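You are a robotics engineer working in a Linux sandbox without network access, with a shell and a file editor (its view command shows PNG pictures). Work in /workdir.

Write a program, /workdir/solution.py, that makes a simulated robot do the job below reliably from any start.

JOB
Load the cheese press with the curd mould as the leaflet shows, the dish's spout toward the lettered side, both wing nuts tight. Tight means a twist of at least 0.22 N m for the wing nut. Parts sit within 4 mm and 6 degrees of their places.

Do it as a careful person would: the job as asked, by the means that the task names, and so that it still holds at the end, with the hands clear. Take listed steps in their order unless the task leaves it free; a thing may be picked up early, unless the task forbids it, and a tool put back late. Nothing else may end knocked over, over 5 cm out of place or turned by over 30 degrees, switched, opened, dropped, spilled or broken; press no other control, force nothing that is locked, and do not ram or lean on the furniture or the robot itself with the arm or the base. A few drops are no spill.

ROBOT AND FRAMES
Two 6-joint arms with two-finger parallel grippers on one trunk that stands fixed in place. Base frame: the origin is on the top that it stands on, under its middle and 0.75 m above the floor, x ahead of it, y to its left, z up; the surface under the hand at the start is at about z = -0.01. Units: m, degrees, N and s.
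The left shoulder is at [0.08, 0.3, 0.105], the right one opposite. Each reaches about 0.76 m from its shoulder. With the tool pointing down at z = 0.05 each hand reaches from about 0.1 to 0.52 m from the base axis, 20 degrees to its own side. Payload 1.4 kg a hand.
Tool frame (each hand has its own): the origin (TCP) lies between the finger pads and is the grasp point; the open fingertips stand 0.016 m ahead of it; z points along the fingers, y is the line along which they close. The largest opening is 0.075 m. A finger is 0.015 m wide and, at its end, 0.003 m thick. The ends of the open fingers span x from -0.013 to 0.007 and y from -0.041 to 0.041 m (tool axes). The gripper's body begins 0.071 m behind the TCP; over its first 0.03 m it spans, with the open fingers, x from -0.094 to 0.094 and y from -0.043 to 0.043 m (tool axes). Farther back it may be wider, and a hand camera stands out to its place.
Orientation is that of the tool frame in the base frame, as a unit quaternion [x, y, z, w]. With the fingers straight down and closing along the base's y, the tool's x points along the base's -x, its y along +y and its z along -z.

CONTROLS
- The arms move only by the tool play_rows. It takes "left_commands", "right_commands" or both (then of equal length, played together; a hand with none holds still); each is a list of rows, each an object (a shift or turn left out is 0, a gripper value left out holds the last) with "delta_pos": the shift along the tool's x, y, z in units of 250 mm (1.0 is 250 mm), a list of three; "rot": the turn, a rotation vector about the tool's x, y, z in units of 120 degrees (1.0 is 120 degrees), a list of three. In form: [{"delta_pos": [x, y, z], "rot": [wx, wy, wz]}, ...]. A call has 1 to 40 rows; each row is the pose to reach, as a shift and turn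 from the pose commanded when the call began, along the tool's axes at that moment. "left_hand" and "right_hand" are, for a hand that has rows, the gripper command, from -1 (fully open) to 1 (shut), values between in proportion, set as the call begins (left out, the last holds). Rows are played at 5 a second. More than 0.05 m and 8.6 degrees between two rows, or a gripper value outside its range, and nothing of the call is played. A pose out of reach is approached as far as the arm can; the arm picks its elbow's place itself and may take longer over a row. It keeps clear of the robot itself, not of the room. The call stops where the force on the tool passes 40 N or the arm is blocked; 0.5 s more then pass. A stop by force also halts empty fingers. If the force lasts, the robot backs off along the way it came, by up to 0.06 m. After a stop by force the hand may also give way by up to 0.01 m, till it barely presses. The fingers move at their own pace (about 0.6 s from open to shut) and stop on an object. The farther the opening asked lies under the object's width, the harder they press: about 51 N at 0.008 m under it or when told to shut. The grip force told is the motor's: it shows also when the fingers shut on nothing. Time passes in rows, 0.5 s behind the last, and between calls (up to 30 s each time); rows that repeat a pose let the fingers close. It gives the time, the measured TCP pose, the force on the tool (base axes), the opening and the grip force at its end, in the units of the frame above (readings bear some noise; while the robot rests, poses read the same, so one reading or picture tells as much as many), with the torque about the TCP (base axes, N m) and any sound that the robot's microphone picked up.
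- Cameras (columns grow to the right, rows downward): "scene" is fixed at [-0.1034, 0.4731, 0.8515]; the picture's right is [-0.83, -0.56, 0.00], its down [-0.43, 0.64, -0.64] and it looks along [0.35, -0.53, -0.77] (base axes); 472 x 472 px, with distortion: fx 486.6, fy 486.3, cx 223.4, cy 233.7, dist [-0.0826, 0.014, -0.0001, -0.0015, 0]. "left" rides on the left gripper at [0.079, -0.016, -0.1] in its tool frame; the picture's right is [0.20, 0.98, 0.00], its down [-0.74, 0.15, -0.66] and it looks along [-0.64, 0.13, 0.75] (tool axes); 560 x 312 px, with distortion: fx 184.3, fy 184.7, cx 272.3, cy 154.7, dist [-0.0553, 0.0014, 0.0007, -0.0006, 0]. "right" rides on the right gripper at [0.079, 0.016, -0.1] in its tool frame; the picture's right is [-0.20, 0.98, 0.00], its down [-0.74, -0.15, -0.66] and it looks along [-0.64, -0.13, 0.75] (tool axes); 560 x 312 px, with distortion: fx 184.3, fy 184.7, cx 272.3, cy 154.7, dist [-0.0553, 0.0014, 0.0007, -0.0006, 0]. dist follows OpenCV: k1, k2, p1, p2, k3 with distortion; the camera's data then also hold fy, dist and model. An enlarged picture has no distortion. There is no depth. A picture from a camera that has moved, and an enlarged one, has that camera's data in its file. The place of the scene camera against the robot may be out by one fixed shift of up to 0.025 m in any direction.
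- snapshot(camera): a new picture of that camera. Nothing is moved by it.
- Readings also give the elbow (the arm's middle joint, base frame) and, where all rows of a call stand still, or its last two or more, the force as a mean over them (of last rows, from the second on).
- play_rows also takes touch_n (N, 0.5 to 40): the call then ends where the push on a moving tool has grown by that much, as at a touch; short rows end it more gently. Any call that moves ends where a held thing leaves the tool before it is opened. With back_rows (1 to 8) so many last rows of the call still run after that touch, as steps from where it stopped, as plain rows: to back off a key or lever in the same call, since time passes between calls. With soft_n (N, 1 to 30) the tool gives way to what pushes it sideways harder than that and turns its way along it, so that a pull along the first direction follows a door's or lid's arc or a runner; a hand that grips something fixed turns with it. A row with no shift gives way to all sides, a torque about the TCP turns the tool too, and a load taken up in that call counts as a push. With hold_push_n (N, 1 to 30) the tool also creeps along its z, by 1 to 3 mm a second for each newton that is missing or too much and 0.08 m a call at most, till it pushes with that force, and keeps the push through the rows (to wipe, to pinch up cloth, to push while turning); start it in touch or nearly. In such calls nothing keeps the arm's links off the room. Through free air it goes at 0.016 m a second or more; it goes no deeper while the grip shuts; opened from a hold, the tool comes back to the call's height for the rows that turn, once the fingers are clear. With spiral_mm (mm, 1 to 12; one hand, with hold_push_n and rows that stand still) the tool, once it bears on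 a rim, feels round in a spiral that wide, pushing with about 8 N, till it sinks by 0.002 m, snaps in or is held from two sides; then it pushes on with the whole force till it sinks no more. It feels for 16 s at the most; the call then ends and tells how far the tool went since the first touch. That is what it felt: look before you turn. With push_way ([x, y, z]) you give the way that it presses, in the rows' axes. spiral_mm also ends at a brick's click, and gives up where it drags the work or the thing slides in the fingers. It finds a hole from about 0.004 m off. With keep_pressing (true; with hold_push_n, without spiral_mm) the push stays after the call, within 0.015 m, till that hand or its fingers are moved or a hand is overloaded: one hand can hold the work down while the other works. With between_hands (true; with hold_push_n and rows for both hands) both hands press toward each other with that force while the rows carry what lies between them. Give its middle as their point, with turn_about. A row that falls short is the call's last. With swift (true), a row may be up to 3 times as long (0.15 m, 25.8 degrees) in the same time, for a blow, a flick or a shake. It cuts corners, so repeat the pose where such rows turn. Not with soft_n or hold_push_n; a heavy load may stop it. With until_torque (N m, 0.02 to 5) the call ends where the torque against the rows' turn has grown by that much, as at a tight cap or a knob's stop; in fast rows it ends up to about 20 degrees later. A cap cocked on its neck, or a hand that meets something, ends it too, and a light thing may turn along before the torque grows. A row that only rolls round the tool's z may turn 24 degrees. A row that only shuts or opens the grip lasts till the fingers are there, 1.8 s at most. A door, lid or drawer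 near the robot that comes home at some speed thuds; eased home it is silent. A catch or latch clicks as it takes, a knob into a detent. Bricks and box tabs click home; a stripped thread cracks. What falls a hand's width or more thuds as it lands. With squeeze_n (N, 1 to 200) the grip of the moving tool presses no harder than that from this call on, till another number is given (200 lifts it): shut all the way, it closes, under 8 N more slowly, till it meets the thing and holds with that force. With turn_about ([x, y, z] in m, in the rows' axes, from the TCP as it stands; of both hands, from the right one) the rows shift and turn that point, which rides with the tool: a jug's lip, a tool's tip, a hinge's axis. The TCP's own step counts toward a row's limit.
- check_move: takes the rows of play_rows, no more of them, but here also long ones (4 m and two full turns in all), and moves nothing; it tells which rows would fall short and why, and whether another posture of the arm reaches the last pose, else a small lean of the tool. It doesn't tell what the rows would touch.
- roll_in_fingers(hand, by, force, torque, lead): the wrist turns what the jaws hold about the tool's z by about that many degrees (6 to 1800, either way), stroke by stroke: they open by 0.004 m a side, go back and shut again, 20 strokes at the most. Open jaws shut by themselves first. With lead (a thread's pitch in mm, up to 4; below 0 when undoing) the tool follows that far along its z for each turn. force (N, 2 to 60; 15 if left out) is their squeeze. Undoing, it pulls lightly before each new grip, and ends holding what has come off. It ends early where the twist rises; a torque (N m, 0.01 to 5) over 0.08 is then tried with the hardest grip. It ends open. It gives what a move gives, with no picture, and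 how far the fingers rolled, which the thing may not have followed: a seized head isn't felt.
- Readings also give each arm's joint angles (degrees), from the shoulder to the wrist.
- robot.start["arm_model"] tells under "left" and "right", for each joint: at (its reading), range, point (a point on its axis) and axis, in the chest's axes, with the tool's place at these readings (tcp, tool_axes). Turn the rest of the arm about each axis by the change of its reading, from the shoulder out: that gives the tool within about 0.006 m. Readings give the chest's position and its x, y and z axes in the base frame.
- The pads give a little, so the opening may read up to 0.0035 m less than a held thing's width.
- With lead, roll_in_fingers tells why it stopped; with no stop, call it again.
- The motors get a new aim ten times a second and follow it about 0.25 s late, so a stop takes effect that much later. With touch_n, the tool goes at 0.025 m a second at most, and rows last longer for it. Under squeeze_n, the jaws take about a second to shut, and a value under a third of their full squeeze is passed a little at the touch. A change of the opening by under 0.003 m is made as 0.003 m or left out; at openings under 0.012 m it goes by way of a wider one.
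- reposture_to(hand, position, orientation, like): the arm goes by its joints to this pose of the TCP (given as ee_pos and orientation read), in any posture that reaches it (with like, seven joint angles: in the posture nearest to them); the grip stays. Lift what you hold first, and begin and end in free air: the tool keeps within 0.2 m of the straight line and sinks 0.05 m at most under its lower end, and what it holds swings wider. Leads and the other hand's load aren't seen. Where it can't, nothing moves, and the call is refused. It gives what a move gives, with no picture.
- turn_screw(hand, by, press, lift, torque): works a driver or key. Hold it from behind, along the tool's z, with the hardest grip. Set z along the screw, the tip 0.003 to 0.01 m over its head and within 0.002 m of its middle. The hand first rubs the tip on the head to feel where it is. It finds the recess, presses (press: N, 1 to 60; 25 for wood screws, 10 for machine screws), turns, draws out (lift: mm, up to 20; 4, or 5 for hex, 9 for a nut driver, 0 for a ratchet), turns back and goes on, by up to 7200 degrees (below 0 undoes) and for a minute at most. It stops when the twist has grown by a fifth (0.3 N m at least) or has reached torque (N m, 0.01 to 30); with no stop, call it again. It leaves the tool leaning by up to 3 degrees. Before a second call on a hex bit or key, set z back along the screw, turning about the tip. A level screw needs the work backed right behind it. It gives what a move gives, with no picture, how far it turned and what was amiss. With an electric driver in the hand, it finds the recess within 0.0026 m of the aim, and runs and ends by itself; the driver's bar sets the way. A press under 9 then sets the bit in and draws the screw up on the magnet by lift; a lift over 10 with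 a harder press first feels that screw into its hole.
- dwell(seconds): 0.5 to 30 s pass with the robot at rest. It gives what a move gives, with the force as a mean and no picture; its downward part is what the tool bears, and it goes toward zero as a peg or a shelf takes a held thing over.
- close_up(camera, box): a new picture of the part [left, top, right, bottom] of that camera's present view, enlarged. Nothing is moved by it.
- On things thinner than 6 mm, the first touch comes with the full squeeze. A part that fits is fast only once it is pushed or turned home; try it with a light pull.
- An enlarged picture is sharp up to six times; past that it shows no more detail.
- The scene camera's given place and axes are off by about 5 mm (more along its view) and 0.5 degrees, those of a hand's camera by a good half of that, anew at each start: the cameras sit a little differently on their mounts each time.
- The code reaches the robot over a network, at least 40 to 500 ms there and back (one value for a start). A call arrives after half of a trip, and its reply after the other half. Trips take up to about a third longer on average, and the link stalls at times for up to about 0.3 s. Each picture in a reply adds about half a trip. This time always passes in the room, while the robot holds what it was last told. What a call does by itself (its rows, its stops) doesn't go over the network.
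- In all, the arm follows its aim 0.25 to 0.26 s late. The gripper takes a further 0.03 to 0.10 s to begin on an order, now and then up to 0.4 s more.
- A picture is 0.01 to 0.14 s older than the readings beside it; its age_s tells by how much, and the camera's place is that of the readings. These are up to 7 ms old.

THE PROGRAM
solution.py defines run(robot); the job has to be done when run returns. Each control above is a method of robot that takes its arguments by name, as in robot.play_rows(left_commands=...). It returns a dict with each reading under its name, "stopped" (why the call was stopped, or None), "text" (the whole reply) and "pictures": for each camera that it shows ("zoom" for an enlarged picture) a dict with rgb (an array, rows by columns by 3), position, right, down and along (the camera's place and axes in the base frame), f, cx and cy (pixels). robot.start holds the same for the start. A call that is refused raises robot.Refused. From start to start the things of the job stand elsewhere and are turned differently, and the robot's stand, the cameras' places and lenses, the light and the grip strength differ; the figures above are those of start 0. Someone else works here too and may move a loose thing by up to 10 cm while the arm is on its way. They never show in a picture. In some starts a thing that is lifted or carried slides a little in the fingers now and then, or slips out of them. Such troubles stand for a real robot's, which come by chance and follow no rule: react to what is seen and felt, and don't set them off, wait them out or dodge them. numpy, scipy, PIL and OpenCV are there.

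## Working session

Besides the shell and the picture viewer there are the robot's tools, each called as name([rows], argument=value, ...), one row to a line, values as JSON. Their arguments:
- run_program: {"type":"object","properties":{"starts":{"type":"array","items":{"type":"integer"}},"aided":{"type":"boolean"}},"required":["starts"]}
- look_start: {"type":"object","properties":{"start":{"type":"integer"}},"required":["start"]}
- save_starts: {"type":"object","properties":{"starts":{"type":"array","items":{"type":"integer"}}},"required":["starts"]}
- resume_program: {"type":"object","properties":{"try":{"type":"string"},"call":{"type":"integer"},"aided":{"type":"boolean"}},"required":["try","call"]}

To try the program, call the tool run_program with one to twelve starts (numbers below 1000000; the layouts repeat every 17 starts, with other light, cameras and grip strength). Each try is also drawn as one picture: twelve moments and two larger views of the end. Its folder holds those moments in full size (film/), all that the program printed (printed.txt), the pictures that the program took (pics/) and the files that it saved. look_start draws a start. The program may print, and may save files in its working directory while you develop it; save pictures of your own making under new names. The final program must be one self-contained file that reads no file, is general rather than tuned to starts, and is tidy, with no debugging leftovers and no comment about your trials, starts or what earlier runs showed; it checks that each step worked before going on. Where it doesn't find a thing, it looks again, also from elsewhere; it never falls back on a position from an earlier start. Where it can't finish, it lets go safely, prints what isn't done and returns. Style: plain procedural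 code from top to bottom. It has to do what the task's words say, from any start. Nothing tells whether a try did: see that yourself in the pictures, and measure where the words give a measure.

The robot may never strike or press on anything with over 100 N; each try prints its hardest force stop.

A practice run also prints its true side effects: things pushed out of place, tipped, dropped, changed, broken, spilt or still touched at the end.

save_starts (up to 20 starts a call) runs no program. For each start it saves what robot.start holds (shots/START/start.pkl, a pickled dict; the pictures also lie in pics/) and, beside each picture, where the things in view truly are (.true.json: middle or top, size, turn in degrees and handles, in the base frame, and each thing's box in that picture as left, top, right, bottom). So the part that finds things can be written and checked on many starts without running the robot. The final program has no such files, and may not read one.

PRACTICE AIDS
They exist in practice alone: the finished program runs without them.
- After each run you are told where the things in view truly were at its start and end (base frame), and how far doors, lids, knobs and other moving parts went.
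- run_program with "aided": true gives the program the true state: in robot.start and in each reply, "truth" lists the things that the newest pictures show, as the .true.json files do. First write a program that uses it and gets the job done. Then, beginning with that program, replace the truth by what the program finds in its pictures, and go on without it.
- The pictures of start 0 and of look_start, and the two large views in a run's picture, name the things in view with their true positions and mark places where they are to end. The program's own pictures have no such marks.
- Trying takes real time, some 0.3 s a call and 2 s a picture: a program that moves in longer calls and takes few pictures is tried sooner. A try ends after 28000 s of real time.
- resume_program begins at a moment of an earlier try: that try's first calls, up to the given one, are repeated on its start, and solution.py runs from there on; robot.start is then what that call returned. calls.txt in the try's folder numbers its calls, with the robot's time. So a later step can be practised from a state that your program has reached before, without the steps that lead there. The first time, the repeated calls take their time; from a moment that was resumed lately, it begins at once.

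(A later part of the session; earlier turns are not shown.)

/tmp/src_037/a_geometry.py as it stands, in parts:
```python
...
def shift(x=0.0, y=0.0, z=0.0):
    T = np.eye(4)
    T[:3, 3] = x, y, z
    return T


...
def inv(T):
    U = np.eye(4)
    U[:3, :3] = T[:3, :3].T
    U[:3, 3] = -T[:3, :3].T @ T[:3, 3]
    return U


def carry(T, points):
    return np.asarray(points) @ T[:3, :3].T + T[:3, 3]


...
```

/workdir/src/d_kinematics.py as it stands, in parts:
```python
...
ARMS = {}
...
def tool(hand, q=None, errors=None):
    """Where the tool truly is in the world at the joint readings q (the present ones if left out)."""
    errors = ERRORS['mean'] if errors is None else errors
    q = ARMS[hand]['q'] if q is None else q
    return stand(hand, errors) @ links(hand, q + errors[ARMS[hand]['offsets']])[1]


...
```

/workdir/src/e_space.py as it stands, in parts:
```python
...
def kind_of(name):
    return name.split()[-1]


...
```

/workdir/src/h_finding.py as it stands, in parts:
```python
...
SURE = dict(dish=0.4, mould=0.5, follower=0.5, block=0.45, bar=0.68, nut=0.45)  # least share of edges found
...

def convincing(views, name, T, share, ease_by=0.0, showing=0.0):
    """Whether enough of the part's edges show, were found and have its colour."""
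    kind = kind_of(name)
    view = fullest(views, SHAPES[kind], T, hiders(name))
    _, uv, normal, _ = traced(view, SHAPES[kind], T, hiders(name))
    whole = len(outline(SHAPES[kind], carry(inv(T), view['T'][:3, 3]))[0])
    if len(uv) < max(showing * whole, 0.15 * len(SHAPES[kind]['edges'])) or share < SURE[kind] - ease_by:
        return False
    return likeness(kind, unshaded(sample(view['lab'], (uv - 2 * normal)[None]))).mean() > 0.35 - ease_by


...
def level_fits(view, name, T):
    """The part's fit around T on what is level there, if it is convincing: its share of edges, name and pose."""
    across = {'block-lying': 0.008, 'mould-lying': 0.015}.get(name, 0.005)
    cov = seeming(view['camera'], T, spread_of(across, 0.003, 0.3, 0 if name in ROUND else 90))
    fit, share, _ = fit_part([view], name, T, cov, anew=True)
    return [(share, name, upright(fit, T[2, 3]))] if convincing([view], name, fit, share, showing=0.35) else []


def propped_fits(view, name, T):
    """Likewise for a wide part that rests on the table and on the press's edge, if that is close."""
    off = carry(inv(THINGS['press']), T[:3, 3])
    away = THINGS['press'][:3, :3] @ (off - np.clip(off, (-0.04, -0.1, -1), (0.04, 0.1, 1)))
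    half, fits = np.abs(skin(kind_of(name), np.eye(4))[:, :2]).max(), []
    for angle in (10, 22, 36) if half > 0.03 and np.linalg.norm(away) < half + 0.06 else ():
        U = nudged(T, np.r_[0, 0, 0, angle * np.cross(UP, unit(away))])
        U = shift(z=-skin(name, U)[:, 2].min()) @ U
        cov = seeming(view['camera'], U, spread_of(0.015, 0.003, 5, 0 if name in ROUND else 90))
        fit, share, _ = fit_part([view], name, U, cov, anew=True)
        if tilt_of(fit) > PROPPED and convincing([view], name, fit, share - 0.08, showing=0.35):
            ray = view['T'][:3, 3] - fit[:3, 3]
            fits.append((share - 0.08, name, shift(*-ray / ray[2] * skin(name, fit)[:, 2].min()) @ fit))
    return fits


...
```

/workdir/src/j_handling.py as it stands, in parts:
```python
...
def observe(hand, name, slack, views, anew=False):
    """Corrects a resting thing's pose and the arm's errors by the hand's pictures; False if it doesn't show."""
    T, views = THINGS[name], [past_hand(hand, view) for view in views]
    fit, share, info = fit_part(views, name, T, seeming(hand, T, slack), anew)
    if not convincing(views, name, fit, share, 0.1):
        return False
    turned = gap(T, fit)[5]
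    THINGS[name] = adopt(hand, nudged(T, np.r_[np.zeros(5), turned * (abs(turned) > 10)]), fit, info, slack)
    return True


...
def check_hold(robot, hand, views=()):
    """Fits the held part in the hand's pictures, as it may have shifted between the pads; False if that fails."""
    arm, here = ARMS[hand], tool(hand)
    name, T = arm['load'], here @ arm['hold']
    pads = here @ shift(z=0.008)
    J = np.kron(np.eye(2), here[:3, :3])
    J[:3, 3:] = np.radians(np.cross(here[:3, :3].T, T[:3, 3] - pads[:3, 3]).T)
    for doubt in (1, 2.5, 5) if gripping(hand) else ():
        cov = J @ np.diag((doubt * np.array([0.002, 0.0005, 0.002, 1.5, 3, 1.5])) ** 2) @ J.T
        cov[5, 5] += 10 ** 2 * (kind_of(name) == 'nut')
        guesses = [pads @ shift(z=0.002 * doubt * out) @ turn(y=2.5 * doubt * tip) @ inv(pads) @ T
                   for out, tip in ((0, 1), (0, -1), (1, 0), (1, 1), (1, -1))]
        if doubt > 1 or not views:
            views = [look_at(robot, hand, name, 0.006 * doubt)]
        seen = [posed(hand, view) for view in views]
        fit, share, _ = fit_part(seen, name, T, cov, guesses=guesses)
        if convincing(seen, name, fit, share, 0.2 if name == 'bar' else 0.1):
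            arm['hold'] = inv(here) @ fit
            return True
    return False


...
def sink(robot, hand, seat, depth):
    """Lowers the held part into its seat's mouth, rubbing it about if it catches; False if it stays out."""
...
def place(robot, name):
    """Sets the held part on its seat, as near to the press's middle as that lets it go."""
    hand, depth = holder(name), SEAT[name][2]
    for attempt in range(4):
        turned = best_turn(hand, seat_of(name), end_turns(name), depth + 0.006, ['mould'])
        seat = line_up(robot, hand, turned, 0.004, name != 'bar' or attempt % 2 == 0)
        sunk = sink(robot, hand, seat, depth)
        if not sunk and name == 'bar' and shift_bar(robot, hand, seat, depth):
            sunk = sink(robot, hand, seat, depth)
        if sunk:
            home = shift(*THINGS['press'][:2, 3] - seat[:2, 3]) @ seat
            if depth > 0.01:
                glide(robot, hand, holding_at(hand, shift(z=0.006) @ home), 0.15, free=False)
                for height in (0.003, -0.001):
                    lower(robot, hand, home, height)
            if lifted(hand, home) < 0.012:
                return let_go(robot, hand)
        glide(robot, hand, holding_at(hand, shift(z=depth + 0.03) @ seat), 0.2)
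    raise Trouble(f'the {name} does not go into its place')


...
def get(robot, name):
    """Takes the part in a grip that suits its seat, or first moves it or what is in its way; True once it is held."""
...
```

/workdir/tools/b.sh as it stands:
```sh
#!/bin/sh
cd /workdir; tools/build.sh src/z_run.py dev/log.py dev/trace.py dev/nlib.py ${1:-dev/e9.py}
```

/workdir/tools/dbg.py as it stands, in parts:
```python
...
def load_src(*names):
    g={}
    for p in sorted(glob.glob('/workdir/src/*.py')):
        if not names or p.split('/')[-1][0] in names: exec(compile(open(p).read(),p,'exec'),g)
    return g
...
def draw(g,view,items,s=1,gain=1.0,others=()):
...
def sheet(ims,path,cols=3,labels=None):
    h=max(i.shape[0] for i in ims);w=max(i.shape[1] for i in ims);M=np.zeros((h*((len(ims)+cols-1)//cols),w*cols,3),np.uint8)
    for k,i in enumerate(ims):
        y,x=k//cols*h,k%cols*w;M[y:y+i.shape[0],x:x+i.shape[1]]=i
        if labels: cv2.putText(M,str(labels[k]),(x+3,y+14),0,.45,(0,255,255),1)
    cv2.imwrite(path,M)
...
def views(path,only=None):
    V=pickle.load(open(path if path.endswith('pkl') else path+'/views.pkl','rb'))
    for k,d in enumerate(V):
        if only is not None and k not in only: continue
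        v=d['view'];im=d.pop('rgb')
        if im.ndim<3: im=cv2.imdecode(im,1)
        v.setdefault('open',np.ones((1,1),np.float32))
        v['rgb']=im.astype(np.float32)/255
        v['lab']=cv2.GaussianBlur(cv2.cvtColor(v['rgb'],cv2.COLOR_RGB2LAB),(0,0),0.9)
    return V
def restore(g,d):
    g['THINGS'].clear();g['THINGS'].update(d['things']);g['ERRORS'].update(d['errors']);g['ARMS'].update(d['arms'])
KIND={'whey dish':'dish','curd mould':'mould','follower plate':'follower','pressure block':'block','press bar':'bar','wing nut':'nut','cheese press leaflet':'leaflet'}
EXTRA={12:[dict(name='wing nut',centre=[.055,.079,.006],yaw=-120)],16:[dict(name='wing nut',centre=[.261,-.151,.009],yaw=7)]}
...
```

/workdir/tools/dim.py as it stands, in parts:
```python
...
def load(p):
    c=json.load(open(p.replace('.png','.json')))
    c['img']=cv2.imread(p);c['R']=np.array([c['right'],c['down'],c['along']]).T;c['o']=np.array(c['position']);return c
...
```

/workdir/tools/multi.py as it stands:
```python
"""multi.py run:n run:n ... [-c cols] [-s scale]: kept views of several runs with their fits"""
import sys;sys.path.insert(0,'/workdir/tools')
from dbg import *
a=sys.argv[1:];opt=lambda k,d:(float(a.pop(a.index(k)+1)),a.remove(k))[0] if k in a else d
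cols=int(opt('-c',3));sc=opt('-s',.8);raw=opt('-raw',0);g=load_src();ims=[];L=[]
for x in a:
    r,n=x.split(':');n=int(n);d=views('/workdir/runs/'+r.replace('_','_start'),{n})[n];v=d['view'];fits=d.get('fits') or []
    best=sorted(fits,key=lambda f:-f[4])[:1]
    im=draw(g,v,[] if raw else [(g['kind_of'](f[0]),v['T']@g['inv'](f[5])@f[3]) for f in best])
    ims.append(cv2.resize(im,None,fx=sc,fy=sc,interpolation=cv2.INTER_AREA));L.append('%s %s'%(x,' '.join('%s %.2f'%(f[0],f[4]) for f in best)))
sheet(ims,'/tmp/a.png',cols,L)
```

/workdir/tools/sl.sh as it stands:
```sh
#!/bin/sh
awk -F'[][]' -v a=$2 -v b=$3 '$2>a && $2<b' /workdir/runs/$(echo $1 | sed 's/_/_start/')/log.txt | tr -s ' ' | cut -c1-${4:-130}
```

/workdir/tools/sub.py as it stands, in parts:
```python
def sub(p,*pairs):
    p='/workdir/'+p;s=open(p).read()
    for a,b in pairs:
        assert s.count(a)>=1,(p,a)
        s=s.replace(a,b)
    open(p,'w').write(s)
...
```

```bash
cd /workdir && cat dev/log.py; grep -n -B1 -A6 "bar=shape" src/b_shapes.py; sed -n 1,44p src/b_shapes.py; grep -n -A26 "^def outline" src/b_shapes.py
```

```text
import pickle,time,traceback
np.set_printoptions(precision=4,suppress=True,linewidth=200)
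LOGF=open('log.txt','w')
def log(*a): print('[%6.1f]'%NOW.get('time',0),*a,file=LOGF,flush=True)
def mm(g): return (np.asarray(g)*[1e3,1e3,1e3,1,1,1][:len(g)]).round(1)
VIEWS=[]
def keep(tag,view,**more):
    VIEWS.append(dict(more,tag=tag,n=NPIC[0],view={k:v for k,v in view.items() if k not in('lab','rgb')},rgb=cv2.imencode('.jpg',(view['rgb']*255).round().astype(np.uint8),[cv2.IMWRITE_JPEG_QUALITY,94])[1],things=dict(THINGS),errors=dict(ERRORS),arms=pickle.loads(pickle.dumps(ARMS)),truth=NOW.get('truth')))
NPIC=[0]
def save(): pickle.dump(VIEWS,open('views.pkl','wb'))
_make_view=make_view
def make_view(p): return dict(_make_view(p),rgb=np.asarray(p['rgb'],np.float32)/255)
96-        [(0, 0, 0, 0.0235, 0, 0.0495)]),
97:    bar=shape(
98-        [oblong(0.019, 0.120, 0.018, line, pitch=0.004), oblong(0.019, 0.120, 0.0, line, facing=1, pitch=0.008)]
99-        + [ring(0.005, 0.018, light=1, y=y, n=20) for y in RODS],
100-        [], [corners((-0.0187, 0.0187), (-0.1197, 0.1197), (0, 0.0177))]),
101-    nut=shape(
102-        [ring(0.0042, 0.013, light=1, n=24), ring(0.0078, 0.013, light=-1, n=24), ring(0.012, 0.002, -1, n=32),
103-         ring(0.012, 0.0, 1, n=32)] + wing_edges(),
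# ---------------------------------------------------------------- shapes
# A part's frame lies in the middle of its foot, z up. An edge is a set of rows
# (point, tangent, outward direction, radius, facing, light):
#   radius  above 0 for the axis of a round body whose two contours are meant
#   facing  1 or -1 if it shows only where its outward side faces the eye or faces away
#   light   1 or -1 if the outer or the inner side is known to be the lighter one

BASE_TOP, BAR_TOP, ROD_TOP, ROD_Y = 0.030, 0.161, 0.170, 0.095


def ring(r, z, facing=0, light=0, y=0.0, n=None):
    a = np.linspace(0, 2 * np.pi, n or max(16, int(r * 1300)), endpoint=False)
    c, s, o = np.cos(a), np.sin(a), np.zeros(len(a))
    return np.c_[r * c, y + r * s, o + z, -s, c, o, c, s, o, o, o + facing, o + light]


def line(p, q, out, facing=0, light=0, radius=0.0, pitch=0.005):
    p, q = np.array(p, float), np.array(q, float)
    n = max(3, int(np.linalg.norm(q - p) / pitch))
    points = p + np.outer((np.arange(n) + 0.5) / n, q - p)
    return np.c_[points, np.tile(np.r_[unit(q - p), out, radius, facing, light], (n, 1))]


def tube(p, q, radius, light=0, pitch=0.005):
    return np.vstack([line(p, q, (0, 0, 0), 0, light, s * radius, pitch) for s in (1, -1)])


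def oblong(a, b, z, edge, **how):
    """The four sides of a level rectangle with half sides a and b, made by edge()."""
    sides = [((s * a, -b, z), (s * a, b, z), (s, 0, 0)) for s in (1, -1)]
    sides += [((-a, s * b, z), (a, s * b, z), (0, s, 0)) for s in (1, -1)]
    return np.vstack([edge(*(side if edge is line else side[:2]), **how) for side in sides])


def corners(xs, ys, zs):
    return np.array([(x, y, z) for x in xs for y in ys for z in zs], float)


def shape(edges, cans=(), lumps=()):
    """cans are upright tubes (x, y, inner r, outer r, foot, top), lumps convex sets of points."""
    return dict(edges=np.vstack(edges) if len(edges) else np.zeros((0, 12)), cans=list(cans),
                lumps=[np.unique(ConvexHull(p).equations.round(6), axis=0) for p in lumps])


141:def outline(body, eye):
142-    """Points, tangents, outward directions and light sides of the edges as seen from eye."""
143-    e = body['edges']
144-    P, along, out = e[:, :3].copy(), e[:, 3:6], e[:, 6:9].copy()
145-    k = e[:, 9] != 0
146-    sight = eye - P[k]
147-    sight -= along[k] * np.sum(sight * along[k], 1, keepdims=True)
148-    lean = np.minimum(np.abs(e[k, 9:10]) / np.linalg.norm(sight, axis=1, keepdims=True), 0.99)
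149-    out[k] = np.sign(e[k, 9:10]) * np.cross(along[k], unit(sight)) * np.sqrt(1 - lean ** 2) + unit(sight) * lean
150-    P[k] += np.abs(e[k, 9:10]) * out[k]
151-    shown = e[:, 10] * np.sum(out * (eye - P), 1) >= 0
152-    shown &= ~hidden(body, eye, P)
153-    return P[shown], along[shown], out[shown], e[shown, 11]
154-
155-
156-def hidden(body, eye, P):
157-    """Which of the points P the body hides from eye (all in the body's frame)."""
158-    ray = eye - P
159-    ray = np.where(np.abs(ray) < 1e-9, 1e-9, ray)
160-    result = np.zeros(len(P), bool)
161-    for x, y, inner, outer, foot, top in body['cans']:
162-        slab = np.sort([(foot - P[:, 2]) / ray[:, 2], (top - P[:, 2]) / ray[:, 2]], axis=0)
163-        off = P[:, :2] - (x, y)
164-        a = np.sum(ray[:, :2] ** 2, 1)
165-        mid = -np.sum(off * ray[:, :2], 1) / a
166-        miss = np.sum(off ** 2, 1) / a - mid ** 2
167-        wide, narrow = (np.sqrt(np.maximum(r * r / a - miss, 0)) for r in (outer, inner))
```

```bash
cd /workdir && cat > /tmp/bb.py <<'E'
import sys,glob,re,os; sys.path.insert(0,'tools')
from dbg import *
g=load_src();inv=g['inv']
for r in sorted(glob.glob('runs/04[67]_*')+glob.glob('runs/037_*')):
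    V=pickle.load(open(r+'/views.pkl','rb'))
    # true press middle from the nuts at the end
    nuts={}
    for d in V[::-1]:
        for t in d.get('truth') or []:
            if t['name']=='wing nut' and 0.155<t['centre'][2]<0.176:
                nuts.setdefault(t['centre'][1]>d['things']['press'][1,3],t['centre'])
        if len(nuts)==2: break
    if len(nuts)<2: continue
    mid=np.mean(list(nuts.values()),0);ax=g['unit'](np.subtract(nuts[True],nuts[False]))
    row=[];h0=None
    for k,d in enumerate(V):
        hand=[h for h,a in d['arms'].items() if a.get('load')=='bar']
        if not hand or d['view']['camera']=='scene':
            if row: break
            continue
        hand=hand[0]
        f=[f for f in d['fits'] if f[0]=='bar']
        tb=[t for t in d['truth'] or [] if t['name']=='press bar']
        if not f or not tb or (row and np.allclose(last,f[0][3])): continue
        last=f[0][3]
        restore(g,d)
        P=d['things']['press']
        pf=[p for p in d['fits'] if p[0]=='press']
        rel=inv(pf[0][3] if pf else P)@f[0][3]
        st=(inv(f[0][1])@f[0][3])[1,3]*np.sign((inv(f[0][1])@f[0][5])[1,3])
        lean=np.degrees(np.arcsin(inv(d['arms'][hand]['hold'])[2,0]))
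        look=np.sign(-(inv(P)@f[0][5])[1,3])
        if not row: row.append('(%+.1f)'%(st*1e3));continue
        row.append('%+.1f(%+.1f)'%(1e3*((np.array(tb[0]['centre'])-mid)@ax-rel[1,3]),st*1e3))
    print(r[5:],hand if isinstance(hand,str) else '',round(lean),look,' '.join(row[:7]))
E
python3 /tmp/bb.py
```

```text
037_start36  -20 -1.0 (+0.1) +0.3(-0.0) -0.5(-0.0) -2.0(+0.0) -2.2(+0.0) -2.4(-0.0) -2.9(+0.0)
037_start45  -20 1.0 (+0.1) +1.2(-0.2) +2.1(+0.0) -0.1(+0.1) +0.1(-0.0) +0.8(+0.0)
037_start51  -20 1.0 (-0.2) +2.4(+0.4) +2.3(-0.0) +2.5(+1.1) +2.6(-0.2) +2.4(-0.0)
037_start52  -5 1.0 (+0.1) -1.0(+0.1)
037_start53  -20 -1.0 (+0.1) +1.4(+0.0) +1.6(+0.1) -0.6(-0.2) -2.0(+0.0) -2.1(+0.0)
037_start54  -6 1.0 (-0.2) -1.7(+0.0) -1.4(-0.1) +0.2(+0.2) -0.3(-0.1)
037_start55  10 -1.0 (-0.3) +0.4(-0.0) +1.0(-0.0) -0.7(+0.2) -1.0(-0.0)
037_start56  -15 1.0 (+0.2) -0.3(+0.8) -0.5(+0.1) -0.2(+0.0) -0.2(+0.1) +1.0(+0.2)
037_start57  -16 1.0 (-0.1) -0.3(-0.7) -1.2(+0.3) +0.8(-0.1) +0.7(-0.0) +0.4(-0.1) +0.7(-0.1)
037_start58  -20 1.0 (-0.1) -0.3(+0.0) -1.2(-0.1) +3.0(+0.2) +2.7(-0.0) +2.7(+0.0)
037_start59  -25 1.0 (-0.4) -0.6(+0.0) -0.3(-0.2) +1.0(+0.1) +0.8(+0.0) +1.2(+0.0)
037_start60  -30 1.0 (+0.3) +2.9(-0.3) +2.5(+0.1) +2.0(+0.2) +1.1(-0.1)
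046_start67  -25 1.0 (-0.2) +1.9(+0.3) +1.0(+0.1) +1.4(-0.1) +0.8(-0.1) +1.3(-0.1)
046_start73  6 -1.0 (-0.1) +0.0(+1.8) -0.6(+0.1) -1.4(+0.2) -1.8(-0.1)
046_start74  -20 1.0 (+0.7) -0.5(+0.8) +0.1(+0.5) +1.3(-0.1) +1.0(-0.1)
046_start75  -20 1.0 (-0.1) -1.3(-0.1) -1.7(+0.1) +0.5(+0.1) +0.3(-0.0)
046_start76  -25 1.0 (-1.0) +1.2(+0.0) +0.5(-0.1) +4.6(+0.4) +4.5(-0.3) +4.4(+0.1) +4.6(-0.1)
046_start77  -38 1.0 (-0.6) +0.8(+1.5) +0.7(+1.0) +1.2(-0.1) +1.5(+0.0) +2.2(+0.1) +2.2(-0.0)
046_start78  -20 1.0 (-0.1) +0.7(+0.0) +3.2(-0.1) +2.3(+0.1) +3.2(+0.0) +3.0(-0.0)
046_start79  -20 1.0 (-0.2) -0.2(-0.2) -0.1(+0.1) +2.3(+0.1) +2.9(-0.1)
046_start80  -29 1.0 (+0.7) -0.0(+0.4) +1.7(+0.4) +3.7(+0.1) +3.9(-0.1)
046_start81  -25 1.0 (+0.3) +5.1(+0.2) +6.0(+0.1) +4.3(+0.1) +2.6(+0.0) +2.8(+0.0) +2.9(+0.0)
047_start80  -30 1.0 (+0.6) +0.7(+0.7) -0.4(+0.8) +1.9(+0.2) +2.6(+1.0) +3.7(+2.0) +2.8(+0.1)
047_start83  -29 1.0 (+0.7) +0.3(+0.5) +0.6(-0.1) +3.8(-0.0) +3.8(-0.0) +3.9(-0.0) +4.7(-0.0)
047_start84  -25 1.0 (-0.4) +3.0(+0.1) +4.5(+0.1) +2.5(-0.3) +1.8(-0.3) +2.5(-0.2)
047_start85  -15 1.0 (-0.6) -0.3(-0.1) +0.1(+0.0) +1.3(+0.1) +1.9(-0.0)
047_start86  -5 1.0 (-0.4) -0.5(-0.1)
047_start87  -20 -1.0 (-0.0) +2.8(+0.1) +2.0(-0.1) -1.5(-0.1) -1.4(+0.0) -2.2(-0.0)
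047_start88  -3 1.0 (-0.2) -0.2(-0.2) -0.4(-0.2) -0.2(-0.3) -0.2(-0.1) -0.7(-0.4)
047_start89  10 -1.0 (-0.4) +0.7(-0.1) +0.0(+0.1) -1.2(+0.1) -0.9(+0.1) -1.9(-0.1)
047_start90  10 -1.0 (-0.1) +0.0(-0.0) +0.3(-0.1) -0.7(+0.0) -1.2(+0.1)
047_start91  -20 1.0 (+0.4) +0.6(+0.5) +0.3(+0.6) -0.0(-0.2) +0.2(+0.3)
047_start92  -20 1.0 (+0.0) -0.9(+0.6) -0.7(+0.2) +0.6(-0.2) +1.7(+0.4) +1.4(-0.1) +1.8(-0.2)
```

```bash
cd /workdir && python3 - <<'E'
s=open('/tmp/bb.py').read()
s=s.replace("""        row.append('%+.1f(%+.1f)'%(1e3*((np.array(tb[0]['centre'])-mid)@ax-rel[1,3]),st*1e3))""",
"""        if h0 is None: h0=(inv(g['tool'](hand))@f[0][3],d['errors']['mean'].copy(),None);q0=d['arms'][hand]['q']
        fk=inv(P)@g['tool'](hand,errors=h0[1])@h0[0]
        e=1e3*((np.array(tb[0]['centre'])-mid)@ax-fk[1,3])
        if h0[2] is None: h0=(h0[0],h0[1],e)
        row.append('%+.1f[%+.1f q%+.0f l%+.1f]'%(1e3*((np.array(tb[0]['centre'])-mid)@ax-rel[1,3]),e-h0[2],d['arms'][hand]['q'][0]-q0[0],d['arms'][hand]['lead'][0]));H=hand""").replace("hand if isinstance(hand,str) else ''","H[0]").replace("row[:7]","row[1:6]")
open('/tmp/bb2.py','w').write(s)
E
python3 /tmp/bb2.py
```

```text
037_start36 l -20 -1.0 +0.3[+0.0 q+0 l-0.5] -0.5[-0.5 q-1 l-0.5] -2.0[+0.8 q+3 l+0.0] -2.2[+0.6 q+4 l+0.0] -2.4[+0.7 q+4 l+0.0]
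037_start45 r -20 1.0 +1.2[+0.0 q+0 l+0.5] +2.1[+0.7 q-0 l-0.1] -0.1[-0.6 q-1 l+0.0] +0.1[-1.1 q-1 l+0.0] +0.8[-0.4 q-1 l+0.0]
037_start51 r -20 1.0 +2.4[+0.0 q+0 l+0.5] +2.3[+0.7 q-1 l-0.5] +2.5[-0.8 q-6 l+0.0] +2.6[-1.4 q-7 l+0.0] +2.4[-1.1 q-6 l+0.0]
037_start52 r -5 1.0 -1.0[+0.0 q+0 l+0.5]
037_start53 l -20 -1.0 +1.4[+0.0 q+0 l-0.5] +1.6[+0.7 q-0 l-0.5] -0.6[+2.1 q+3 l+0.2] -2.0[+0.6 q+4 l+0.0] -2.1[+0.7 q+4 l+0.0]
037_start54 r -6 1.0 -1.7[+0.0 q+0 l+0.5] -1.4[+0.9 q-12 l-0.5] +0.2[+2.2 q-0 l+0.0] -0.3[+1.6 q-0 l+0.0]
037_start55 r 10 -1.0 +0.4[+0.0 q+0 l+0.5] +1.0[+0.2 q+0 l+0.5] -0.7[+0.1 q+1 l+0.3] -1.0[-0.0 q+1 l+0.0]
037_start56 l -15 1.0 -0.3[+0.0 q+0 l-0.5] -0.5[+0.6 q-1 l-0.5] -0.2[+2.8 q-15 l+0.5] -0.2[+1.4 q-15 l+0.0] +1.0[+2.0 q-16 l+0.0]
037_start57 r -16 1.0 -0.3[+0.0 q+0 l+0.5] -1.2[+1.9 q+16 l+0.5] +0.8[+4.6 q+18 l+0.0] +0.7[+3.7 q+17 l+0.0] +0.4[+3.8 q+17 l+0.0]
037_start58 r -20 1.0 -0.3[+0.0 q+0 l+0.5] -1.2[+1.0 q-5 l-0.5] +3.0[+1.9 q+1 l-0.4] +2.7[+0.1 q+2 l+0.5] +2.7[+0.2 q+3 l+0.0]
037_start59 r -25 1.0 -0.6[+0.0 q+0 l+0.5] -0.3[-1.9 q+11 l+0.5] +1.0[-0.3 q+9 l+0.0] +0.8[-0.9 q+9 l+0.0] +1.2[-0.4 q+9 l+0.0]
037_start60 r -30 1.0 +2.9[+0.0 q+0 l+0.5] +2.5[+0.8 q-1 l-0.5] +2.0[+0.5 q+8 l+0.0] +1.1[-0.5 q+7 l+0.0]
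046_start67 r -25 1.0 +1.9[+0.0 q+0 l+0.5] +1.0[+1.2 q-3 l-0.5] +1.4[+1.5 q+1 l+0.0] +0.8[+0.6 q+1 l+0.0] +1.3[+0.2 q+2 l+0.0]
046_start73 l 6 -1.0 +0.0[+0.0 q+0 l-0.5] -0.6[-1.1 q-8 l-0.5] -1.4[+0.0 q-2 l+0.0] -1.8[+0.3 q-2 l+0.2]
046_start74 r -20 1.0 -0.5[+0.0 q+0 l+0.5] +0.1[+0.3 q+0 l+0.5] +1.3[+1.7 q+2 l+0.0] +1.0[+0.7 q+2 l+0.0]
046_start75 r -20 1.0 -1.3[+0.0 q+0 l+0.5] -1.7[+0.9 q-4 l-0.5] +0.5[+0.9 q+3 l+0.0] +0.3[+0.8 q+3 l-0.2]
046_start76 r -25 1.0 +1.2[+0.0 q+0 l+0.5] +0.5[-0.1 q+0 l+0.5] +4.6[+0.2 q+10 l+0.0] +4.5[+0.5 q+10 l+0.0] +4.4[+0.4 q+10 l+0.0]
046_start77 r -38 1.0 +0.8[+0.0 q+0 l+0.5] +0.7[+2.1 q-1 l-0.5] +1.2[+0.8 q+6 l+0.0] +1.5[+0.3 q+6 l+0.0] +2.2[+0.4 q+6 l+0.0]
046_start78 r -20 1.0 +0.7[+0.0 q+0 l+0.5] +3.2[-0.9 q+9 l+0.5] +2.3[-0.7 q+9 l+0.0] +3.2[-0.3 q+10 l+0.0] +3.0[-0.5 q+11 l+0.0]
046_start79 r -20 1.0 -0.2[+0.0 q+0 l+0.5] -0.1[-0.8 q+0 l+0.5] +2.3[+0.1 q-1 l+0.0] +2.9[+0.1 q-1 l+0.0]
046_start80 r -29 1.0 -0.0[+0.0 q+0 l+0.5] +1.7[-0.7 q+2 l+0.5] +3.7[+1.5 q+5 l+0.0] +3.9[+2.4 q+5 l+0.0]
046_start81 r -25 1.0 +5.1[+0.0 q+0 l+0.5] +6.0[-0.0 q+1 l+0.5] +4.3[+1.9 q+10 l+0.0] +2.6[-0.1 q+10 l+0.0] +2.8[+0.4 q+10 l+0.0]
047_start80 r -30 1.0 +0.7[+0.0 q+0 l+0.5] -0.4[-1.7 q+2 l+0.5] +1.9[+1.1 q+5 l+0.0] +2.6[+1.1 q+5 l+0.0] +3.7[+1.1 q+5 l+0.0]
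047_start83 r -29 1.0 +0.3[+0.0 q+0 l+0.5] +0.6[+1.5 q-2 l-0.5] +3.8[+0.7 q+7 l+0.0] +3.8[+0.9 q+8 l+0.0] +3.9[+0.4 q+8 l+0.0]
047_start84 r -25 1.0 +3.0[+0.0 q+0 l+0.5] +4.5[+0.3 q+3 l+0.5] +2.5[+1.2 q+5 l+0.0] +1.8[+1.7 q+5 l+0.0] +2.5[+2.1 q+4 l+0.0]
047_start85 r -15 1.0 -0.3[+0.0 q+0 l+0.5] +0.1[+0.5 q+1 l+0.5] +1.3[+1.1 q-5 l+0.0] +1.9[+1.8 q-5 l+0.0]
047_start86 r -5 1.0 -0.5[+0.0 q+0 l+0.5]
047_start87 l -20 -1.0 +2.8[+0.0 q+0 l-0.5] +2.0[-0.8 q-0 l-0.5] -1.5[-1.4 q+3 l-0.5] -1.4[-0.4 q+4 l+0.0] -2.2[-1.0 q+4 l+0.0]
047_start88 r -3 1.0 -0.2[+0.0 q+0 l+0.5] -0.4[+2.3 q+12 l+0.5] -0.2[+3.1 q+7 l+0.0] -0.2[+2.4 q+7 l+0.0] -0.7[+2.4 q+7 l+0.0]
047_start89 r 10 -1.0 +0.7[+0.0 q+0 l+0.5] +0.0[+1.1 q-1 l-0.5] -1.2[+0.6 q-2 l+0.0] -0.9[+1.3 q-2 l+0.0] -1.9[+0.0 q-2 l+0.0]
047_start90 l 10 -1.0 +0.0[+0.0 q+0 l-0.5] +0.3[+1.2 q+1 l+0.5] -0.7[+0.5 q+1 l+0.0] -1.2[+0.7 q+1 l+0.0]
047_start91 r -20 1.0 +0.6[+0.0 q+0 l+0.5] +0.3[+0.2 q+3 l+0.5] -0.0[+1.7 q+4 l-0.5] +0.2[+1.2 q+4 l+0.0]
047_start92 r -20 1.0 -0.9[+0.0 q+0 l+0.5] -0.7[+1.6 q-1 l-0.5] +0.6[+0.8 q+1 l+0.0] +1.7[+1.3 q+1 l+0.0] +1.4[+0.1 q+1 l+0.0]
```

```bash
cd /workdir && sed -n 68,96p src/b_shapes.py; grep -n -B32 "sink False" runs/046_start76/log.txt | grep -E "fit_press" | tr -s ' '| head -5;  grep -n -B32 "sink False" runs/047_start83/log.txt | grep -E "fit_press" | tr -s ' '| head -6; grep -n -B32 "sink False" runs/037_start58/log.txt | grep -E "fit_press" | tr -s ' '| head -6
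```

```text
SPOUT = [line((0.060, s * y, 0.020), (0.088, s * y, 0.020), (0, s, 0), light=k, pitch=0.002)
         for s in (1, -1) for y, k in ((0.011, -1), (0.009, 1))]
SHAPES = dict(
    leaflet=shape(board_edges(), [], [carry(BOARD, corners((0.001, 0.01), (-0.21, 0.21), (0, 0.297)))]),
    press=shape(
        [oblong(0.067, 0.127, 0.027, tube, radius=0.003),
         oblong(0.069, 0.129, 0.029, line, facing=1, light=-1, pitch=0.012),
         ring(0.066, 0.034, -1), ring(0.0592, 0.034, 1), ring(0.0592, 0.030, -1, -1), ring(0.066, 0.030, 1, 1)]
        + [ring(0.0085, 0.032, y=y) for y in RODS]
        + [tube((0, y, 0.04), (0, y, 0.15), 0.004) for y in RODS] + [rod_end(y) for y in RODS],
        [(0, y, 0, 0.0038, 0.03, 0.1688) for y in RODS],
        [corners((-0.068, 0.068), (-0.128, 0.128), (0, 0.0285))]),
    dish=shape(
        [ring(0.058, 0.020, light=-1), ring(0.0562, 0.020, light=1), ring(0.0445, 0.0025, -1, -1),
         ring(0.045, 0.007, -1, 1), ring(0.058, 0.0025, 1)] + SPOUT,
        [(0, 0, 0.0565, 0.0578, 0, 0.0197), (0, 0, 0, 0.0578, 0, 0.002)],
        [corners((0.058, 0.088), (-0.0105, 0.0105), (0.011, 0.019))]),
    mould=shape(
        [ring(0.0425, 0.080, light=-1), ring(0.040, 0.080, light=1), ring(0.0425, 0.001, 1),
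         tube((0, 0, 0.004), (0, 0, 0.078), 0.0425)],
        [(0, 0, 0.0403, 0.0422, 0, 0.0797), (0, 0, 0, 0.0422, 0, 0.052)]),
    follower=shape(
        [ring(0.038, 0.008), ring(0.038, 0.0015, 1), ring(0.009, 0.028, light=-1),
         ring(0.011, 0.008, 1, 1), tube((0, 0, 0.010), (0, 0, 0.026), 0.011, 1, 0.003)],
        [(0, 0, 0, 0.0377, 0, 0.0077), (0, 0, 0, 0.0107, 0, 0.026)]),
    block=shape(
        [ring(0.0237, 0.050, n=60), ring(0.024, 0.0005, 1, n=60),
         tube((0, 0, 0.002), (0, 0, 0.048), 0.024, pitch=0.003)],
        [(0, 0, 0, 0.0235, 0, 0.0495)]),
355-[ 689.8] fit_press #109,106,107,108 press share 0.47 step [-1.5 -0.1 1.5 0.1 0.1 -0. ]
361-[ 705.7] fit_press #111,110 press share 0.47 step [ 0.8 4.1 -2. 0.1 0. -0.2]
367-[ 724.0] fit_press #113,112 press share 0.48 step [ 1.1 -0.6 -0.4 -0.2 -0.2 -0.1]
372-[ 740.9] fit_press #115,114 press share 0.47 step [-1. 0.3 -0.1 0.1 0.3 0.1]
377-[ 757.5] fit_press #117,116 press share 0.46 step [-0. -0.2 -0.1 -0.1 0.1 -0.1]
381-[ 691.7] fit_press #113,110,111,112 press share 0.38 step [ 1.5 -0.2 0.7 0. -0.3 -0.5]
387-[ 707.0] fit_press #115,114 press share 0.45 step [-1.2 1.8 -2.1 -0.5 0.1 0.3]
393-[ 724.4] fit_press #117,116 press share 0.42 step [ 0.3 -0.5 -0.1 -0.1 -0. -0.1]
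398-[ 740.6] fit_press #119,118 press share 0.45 step [-1. 0.5 -0.6 -0.1 0.2 0. ]
403-[ 746.7] fit_press #121,120 press share 0.43 step [-0.1 -0. -0.1 -0.1 0. 0. ]
375-[ 614.3] fit_press #110,107,108,109 press share 0.58 step [-1.4 3.9 0.9 0.5 0.8 -0.4]
381-[ 619.5] fit_press #114,111,112,113 press share 0.55 step [-2.6 -2.9 0.2 -0.4 0.8 -0.1]
388-[ 626.7] fit_press #116,115 press share 0.57 step [ 1.7 2.7 -1.4 -0.2 -0.6 0.1]
394-[ 629.8] fit_press #118,117 press share 0.57 step [-1.8 1.8 0.3 0. -0.1 0.1]
399-[ 641.3] fit_press #120,119 press share 0.58 step [ 0.4 -0. 0.2 -0. -0.2 -0.1]
```

```bash
cd /workdir && cat > /tmp/pv.py <<'E'
import sys,glob,re,os; sys.path.insert(0,'tools')
from dbg import *
g=load_src();inv=g['inv']
ims=[]
for r,k in (('046_start76',109),('046_start76',115),('047_start83',119),('037_start58',120)):
    V=views('runs/'+r,[k]);d=V[k];restore(g,d)
    g['PLACED'][:]=['dish','mould','follower','block']
    hand=d['view']['camera'];v=g['past_hand'](hand,d['view'])
    T=d['things']['press'];names=['press']+g['PLACED']
    loaded=g['joined']([(g['SHAPES'][n],inv(T)@g['upright'](g['THINGS'][n])) for n in names])
    fit=[f for f in d['fits'] if f[0]=='press'][0][3]
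    ims.append(draw(g,v,[(dict(loaded,edges=g['SHAPES']['press']['edges']),fit)],s=2)[:480,200:1000])
sheet(ims,'/tmp/a.png',2)
E
python3 /tmp/pv.py
```

```text
(no output)
```

View /tmp/a.png

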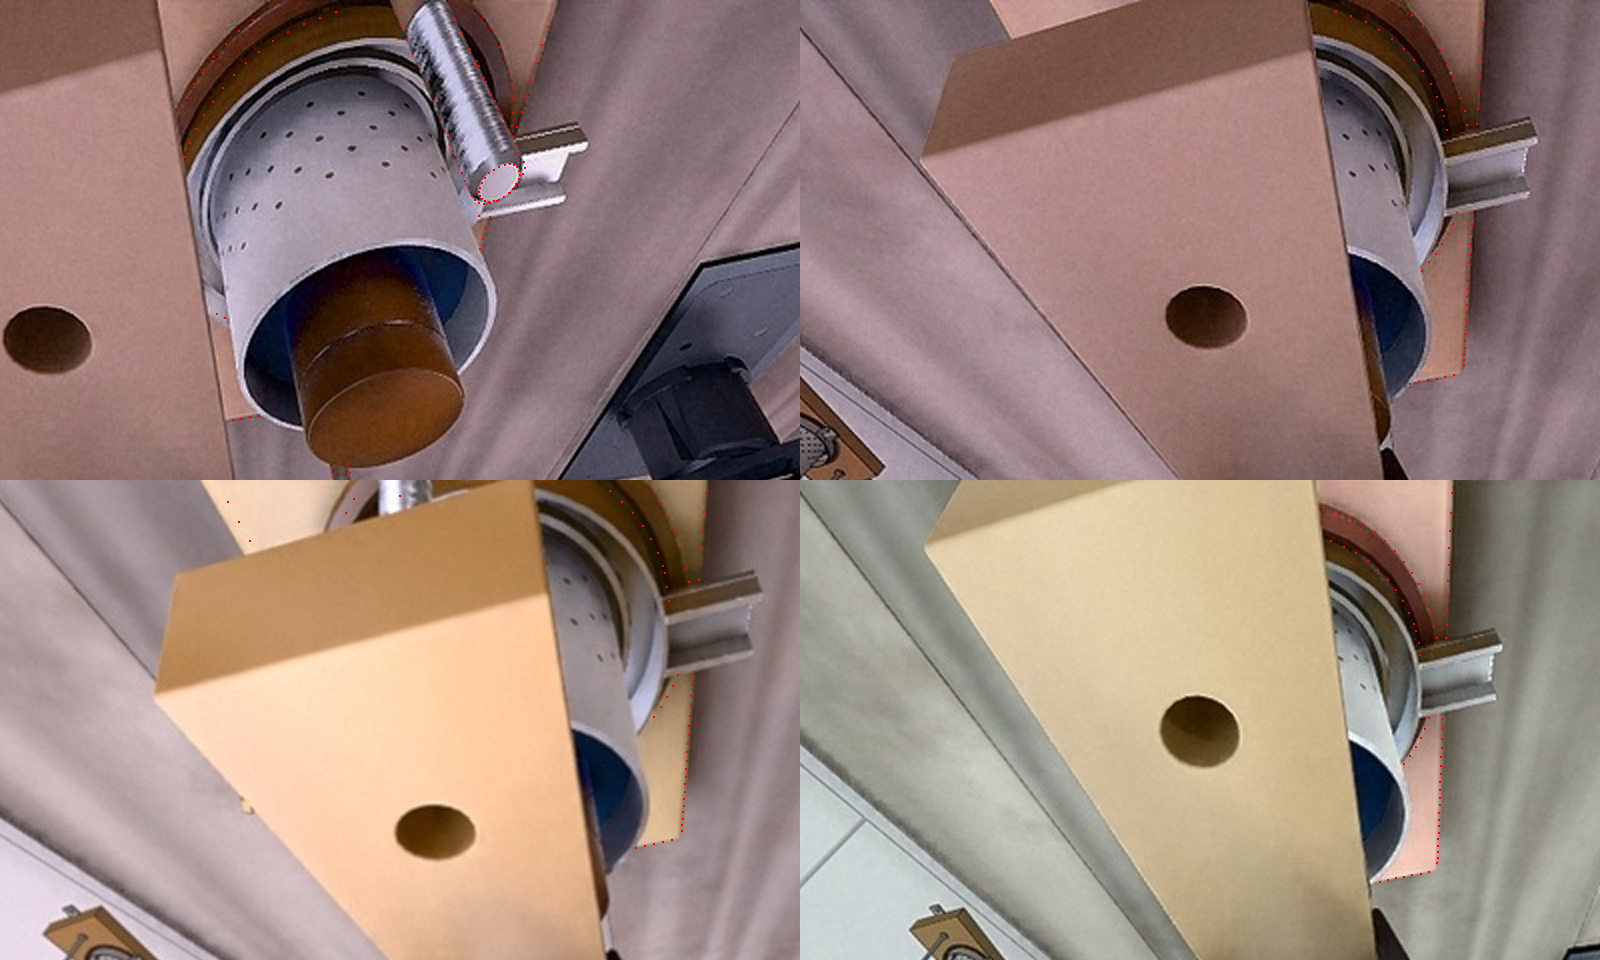

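```bash
cd /workdir && cat > /tmp/bb3.py <<'E'
import sys,glob,re,os; sys.path.insert(0,'tools')
from dbg import *
g=load_src();inv=g['inv']
R=[]
for r in sorted(glob.glob('runs/04[67]_*')+glob.glob('runs/03[67]_*')):
    V=pickle.load(open(r+'/views.pkl','rb'))
    nuts={}
    for d in V[::-1]:
        for t in d.get('truth') or []:
            if t['name']=='wing nut' and 0.155<t['centre'][2]<0.176:
                nuts.setdefault(t['centre'][1]>d['things']['press'][1,3],t['centre'])
        if len(nuts)==2: break
    if len(nuts)<2: continue
    mid=np.mean(list(nuts.values()),0);ax=g['unit'](np.subtract(nuts[True],nuts[False]));A=np.array([np.cross(ax,[0,0,1]),ax])
    seq=[]
    for k,d in enumerate(V[:-1]):
        hand=[h for h,a in d['arms'].items() if a.get('load')=='bar']
        if not hand or d['view']['camera']=='scene':
            if seq: break
            continue
        hand=hand[0];restore(g,d)
        tb=[t for t in d['truth'] or [] if t['name']=='press bar']
        if not tb or [f[0] for f in d['fits']][:1]!=['press']: continue
        P=d['things']['press'];rel=inv(P)@g['pose_of']('bar')
        if seq and seq[-1][4][2,3]<0.177 and rel[2,3]>0.19: break
        seq.append((k,hand,V[k+1]['errors']['mean'],tb[0],rel))
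    if len(seq)<3: continue
    k,hand,e,tb,rel=seq[-1];restore(g,V[k]);P=V[k]['things']['press']
    true=A@(np.array(tb['centre'])-mid);ty=(tb['yaw']-np.degrees(np.arctan2(ax[1],ax[0]))+90)%180-90
    out=[]
    for err in (seq[1][2],e):
        rel=inv(P)@g['tool'](hand,errors=err)@V[k]['arms'][hand]['hold']
        out+=list(1e3*(true-rel[:2,3]))+[(ty-g['yaw_of'](rel)+90)%180-90]
    look=np.sign(-(inv(P)@V[k]['view']['T'])[1,3]);lean=np.degrees(np.arcsin(inv(V[k]['arms'][hand]['hold'])[2,0]))
    out[1]*=look;out[4]*=look
    nr=seq[1][0]-seq[0][0]-2
    R.append(out);print(r[5:],hand[0],round(lean),'rods',nr,np.round(out,1))
R=np.array(R);print(R.mean(0),R.std(0))
for o in (0,3): print(np.sort(np.hypot(np.abs(R[:,o])+1.66*np.abs(R[:,o+2]),R[:,o+1])).round(1))
E
python3 /tmp/bb3.py
```

```text
036_start35 l 10 rods 1 [-1.4 -1.2  0.  -2.2  0.8  0.4]
036_start37 r -5 rods 1 [-1.9 -0.5  0.6 -1.7  0.5  1.5]
036_start38 r 10 rods 1 [-1.7 -0.4 -0.4 -2.7  0.1 -0.1]
036_start39 l -15 rods 2 [-1.9 -0.5  0.7 -2.6 -1.1 -0.2]
036_start40 r 21 rods 1 [-1.  -0.6  0.5 -2.5  0.5  0. ]
036_start43 r -30 rods 2 [-0.1 -0.5 -0.  -1.1  0.4  1.1]
036_start46 r -30 rods 1 [-1.2  2.2 -0.6 -0.4  1.1 -0.4]
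036_start47 r -27 rods 2 [-0.1  0.7  0.6 -1.8  5.1  0.4]
036_start48 r -24 rods 1 [-3.1 -0.1 -0.7 -0.8  4.5 -0.1]
036_start50 r -25 rods 1 [-0.4 -0.5 -0.  -1.3  0.7 -0.2]
037_start36 l -20 rods 2 [ 2.1 -0.3  0.1  0.4  2.6 -0.2]
037_start45 r -20 rods 2 [ 2.3  0.8  0.9 -1.6  0.7  1.3]
037_start51 r -20 rods 2 [ 2.8  0.8  0.8 -1.3  2.3  0.3]
037_start52 l 10 rods 1 [-1.4  0.6  0.5 -1.9  1.5  0.6]
037_start53 l -20 rods 2 [ 0.7 -2.4 -0.9  0.9  1.7 -0.4]
037_start54 r -6 rods 1 [-0.7 -1.6 -0.1 -0.8 -0.3  0.6]
037_start55 r 10 rods 1 [-1.4 -0.6 -0.6 -2.6  1.  -0.4]
037_start56 l -15 rods 1 [-1.6  0.6  0.3 -2.9  0.8 -0. ]
037_start57 r -16 rods 1 [-1.5 -0.5 -0.  -0.3  0.7 -0.6]
037_start58 r -20 rods 2 [ 0.2 -2.2  0.  -1.4  2.7  0.2]
037_start59 r -25 rods 2 [-0.8  1.3  0.1 -0.5  1.2  0.7]
037_start60 r -30 rods 2 [ 0.3 -0.1  0.  -0.7  1.1  0.8]
046_start67 r -25 rods 1 [-0.2 -0.8 -0.3 -1.8  1.4  0.5]
046_start73 l 6 rods 2 [ 1.2 -0.2  0.1  0.3  1.6 -0. ]
046_start74 r -20 rods 1 [-0.8 -0.3  0.5 -0.6  1.   0.3]
046_start75 r -20 rods 2 [-3.1 -0.9  1.1 -1.5  0.2  1.4]
046_start76 r -25 rods 2 [-2.8 -0.4  0.5 -1.3  3.4  0.2]
046_start77 r -38 rods 2 [ 0.6 -1.9 -0.2 -1.2  1.3  0.2]
046_start78 r -20 rods 2 [ 4.1  3.7  0.8 -0.8  2.8 -0.3]
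046_start79 r -20 rods 2 [-0.1  1.4  0.4  0.4  2.8  0.2]
046_start80 r -29 rods 1 [-4.   3.6 -0.4 -1.9  4.  -0.5]
046_start81 r -25 rods 2 [-3.8  4.9  0.2 -0.9  3.   0.4]
047_start83 r -29 rods 2 [-0.9  0.7 -0.6 -2.1  4.6 -0.3]
047_start84 r -25 rods 1 [-2.4  5.   0.3 -1.6  2.6  0.6]
047_start85 r -15 rods 2 [-1.8  1.3  0.6 -0.8  1.6  0.3]
047_start86 l 10 rods 1 [-0.5  0.9  0.3 -1.3  1.8  0.7]
047_start87 l -20 rods 2 [-0.7 -2.2 -0.9 -0.1  1.8 -0.5]
047_start88 r -3 rods 1 [-1.3 -1.3  0.3 -1.3 -0.7  0.6]
047_start89 r 10 rods 1 [-0.6  0.8 -0.  -1.7  1.8 -0.3]
047_start90 l 10 rods 2 [ 0.5  0.1  0.  -0.6  1.2  0.1]
047_start91 r -19 rods 1 [-1.7  1.3  0.5 -0.4  0.2  0.2]
047_start92 r -19 rods 1 [ 1.3 -1.3 -0.  -0.2  1.8  0.3]
[-0.677   0.2282  0.1197 -1.1706  1.5907  0.2183] [1.6658 1.691  0.4825 0.891  1.3683 0.5182]
[0.3 0.5 0.5 0.7 1.  1.  1.3 1.3 1.4 1.5 1.6 1.7 1.7 1.8 1.8 1.9 1.9 2.  2.1 2.2 2.2 2.2 2.3 2.4 2.4 2.4 2.8 3.  3.1 3.1 3.1 3.2 3.3 3.6 3.8 4.2 4.3 5.1 5.7
 5.9 6.4 6.6]
[0.7 1.4 1.5 1.5 1.5 1.7 1.8 1.8 1.9 2.  2.  2.  2.  2.2 2.3 2.5 2.6 2.7 2.8 2.9 2.9 2.9 3.  3.  3.  3.1 3.1 3.1 3.2 3.2 3.3 3.3 3.5 3.6 3.8 3.8 3.8 4.2 4.6
 4.8 5.3 5.6]
```

```bash
cd /workdir && python3 - <<'E'
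import sys; sys.path.insert(0,'tools')
from sub import *
sub('src/j_handling.py',("""        sunk = sink(robot, hand, seat, depth)
        if not sunk and name""","""        # From over the seat, where the bar hides its rods, the press seems a little farther off than it is.
        eye = carry(inv(seat) @ tool(hand), ARMS[hand]['mount'][:3, 3])
        nearer = np.copysign(0.0015, eye[1]) if name == 'bar' and attempt % 2 == 0 else 0
        sunk = sink(robot, hand, seat @ shift(y=nearer), depth)
        if not sunk and name"""))
E
tools/sl.sh 047_92 132.5 145 170 | grep -E "fit_p|observe|shows"; tools/sl.sh 047_88 600 640 170 | grep -E "take|sink|shows|best_grip"; python3 tools/multi.py 047_92:23 046_67:36 047_88:125 -c 3
```

```text
[ 132.8] fit_press #24,23 press share 0.50 step [-0.5 -0.4 0. -0.1 0.1 -0.2]
[ 132.8] fit_part #23 dish share 0.60 step [-0.3 0.2 1.6 -0.2 0.8 -0. ]
[ 132.8] observe dish True [-0.6 0.6 30. ] y-179.9 t0.8
[ 132.8] shows_seated dish False [('whey dish', [0.295, -0.094, 0.031], -86.0)]
[ 142.1] fit_press #26,25 press share 0.57 step [-1.6 -0.4 3.4 -0.4 0.6 -0.4]
[ 142.1] fit_part #25 dish share 0.55 step [ 2. 0.1 -0.1 0.2 0.3 1.4]
[ 142.1] observe dish True [ 1.4 0.6 28.5] y-178.5 t0.4
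[ 142.1] shows_seated dish True [('whey dish', [0.295, -0.094, 0.031], -86.0)]
[ 620.2] take bar True
```

View /tmp/a.png

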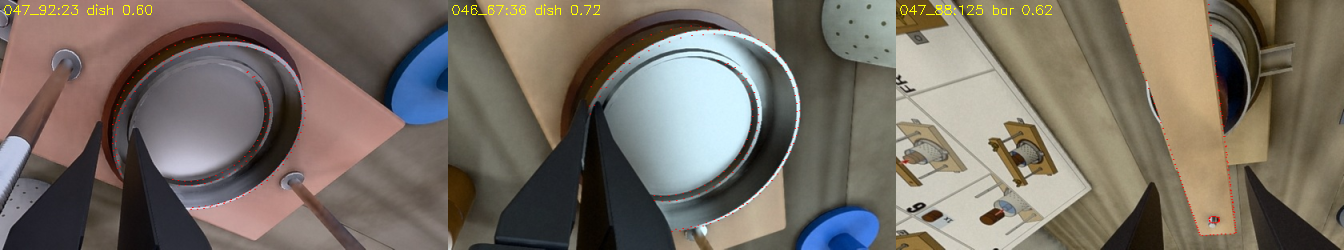

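```bash
cd /workdir && python3 - <<'E'
import sys; sys.path.insert(0,'tools')
from sub import *
sub('src/h_finding.py',("""def convincing(views, name, T, share, ease_by=0.0, showing=0.0):
    \"\"\"Whether enough of the part's edges show, were found and have its colour.\"\"\"
    kind = kind_of(name)
""","""def convincing(views, name, T, share, expected=False):
    \"\"\"Whether enough of the part's edges show, were found and have its colour; less will do where it is expected.\"\"\"
    kind = kind_of(name)
    showing, found, coloured = (0, min(SURE[kind] - 0.1, 0.5), 0.25) if expected else (0.35, SURE[kind], 0.35)
"""),
("share < SURE[kind] - ease_by:","share < found:"),("> 0.35 - ease_by","> coloured"),
("fit, share, showing=0.35)","fit, share)"),("share - 0.08, showing=0.35)","share - 0.08)"))
sub('src/j_handling.py',("convincing(views, name, fit, share, 0.1)","convincing(views, name, fit, share, expected=True)"),
("share, 0.2 if name == 'bar' else 0.1)","share, expected=True)"))
E
grep -n "convincing(" src/*.py dev/*.py | cut -c1-150; tools/build.sh; python3 tools/lint.py; awk 'length>120' src/*.py; tools/b.sh
```

```text
src/h_finding.py:63:def convincing(views, name, T, share, expected=False):
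src/h_finding.py:92:    return [(share, name, upright(fit, T[2, 3]))] if convincing([view], name, fit, share) else []
src/h_finding.py:105:        if tilt_of(fit) > PROPPED and convincing([view], name, fit, share - 0.08):
src/j_handling.py:9:    if not convincing(views, name, fit, share, expected=True):
src/j_handling.py:52:        if convincing(seen, name, fit, share, expected=True):
unused run
lines 2358 long []
['        print(f\'Stopped, because {trouble}. Not done: {", ".join(undone)}.\')']
```

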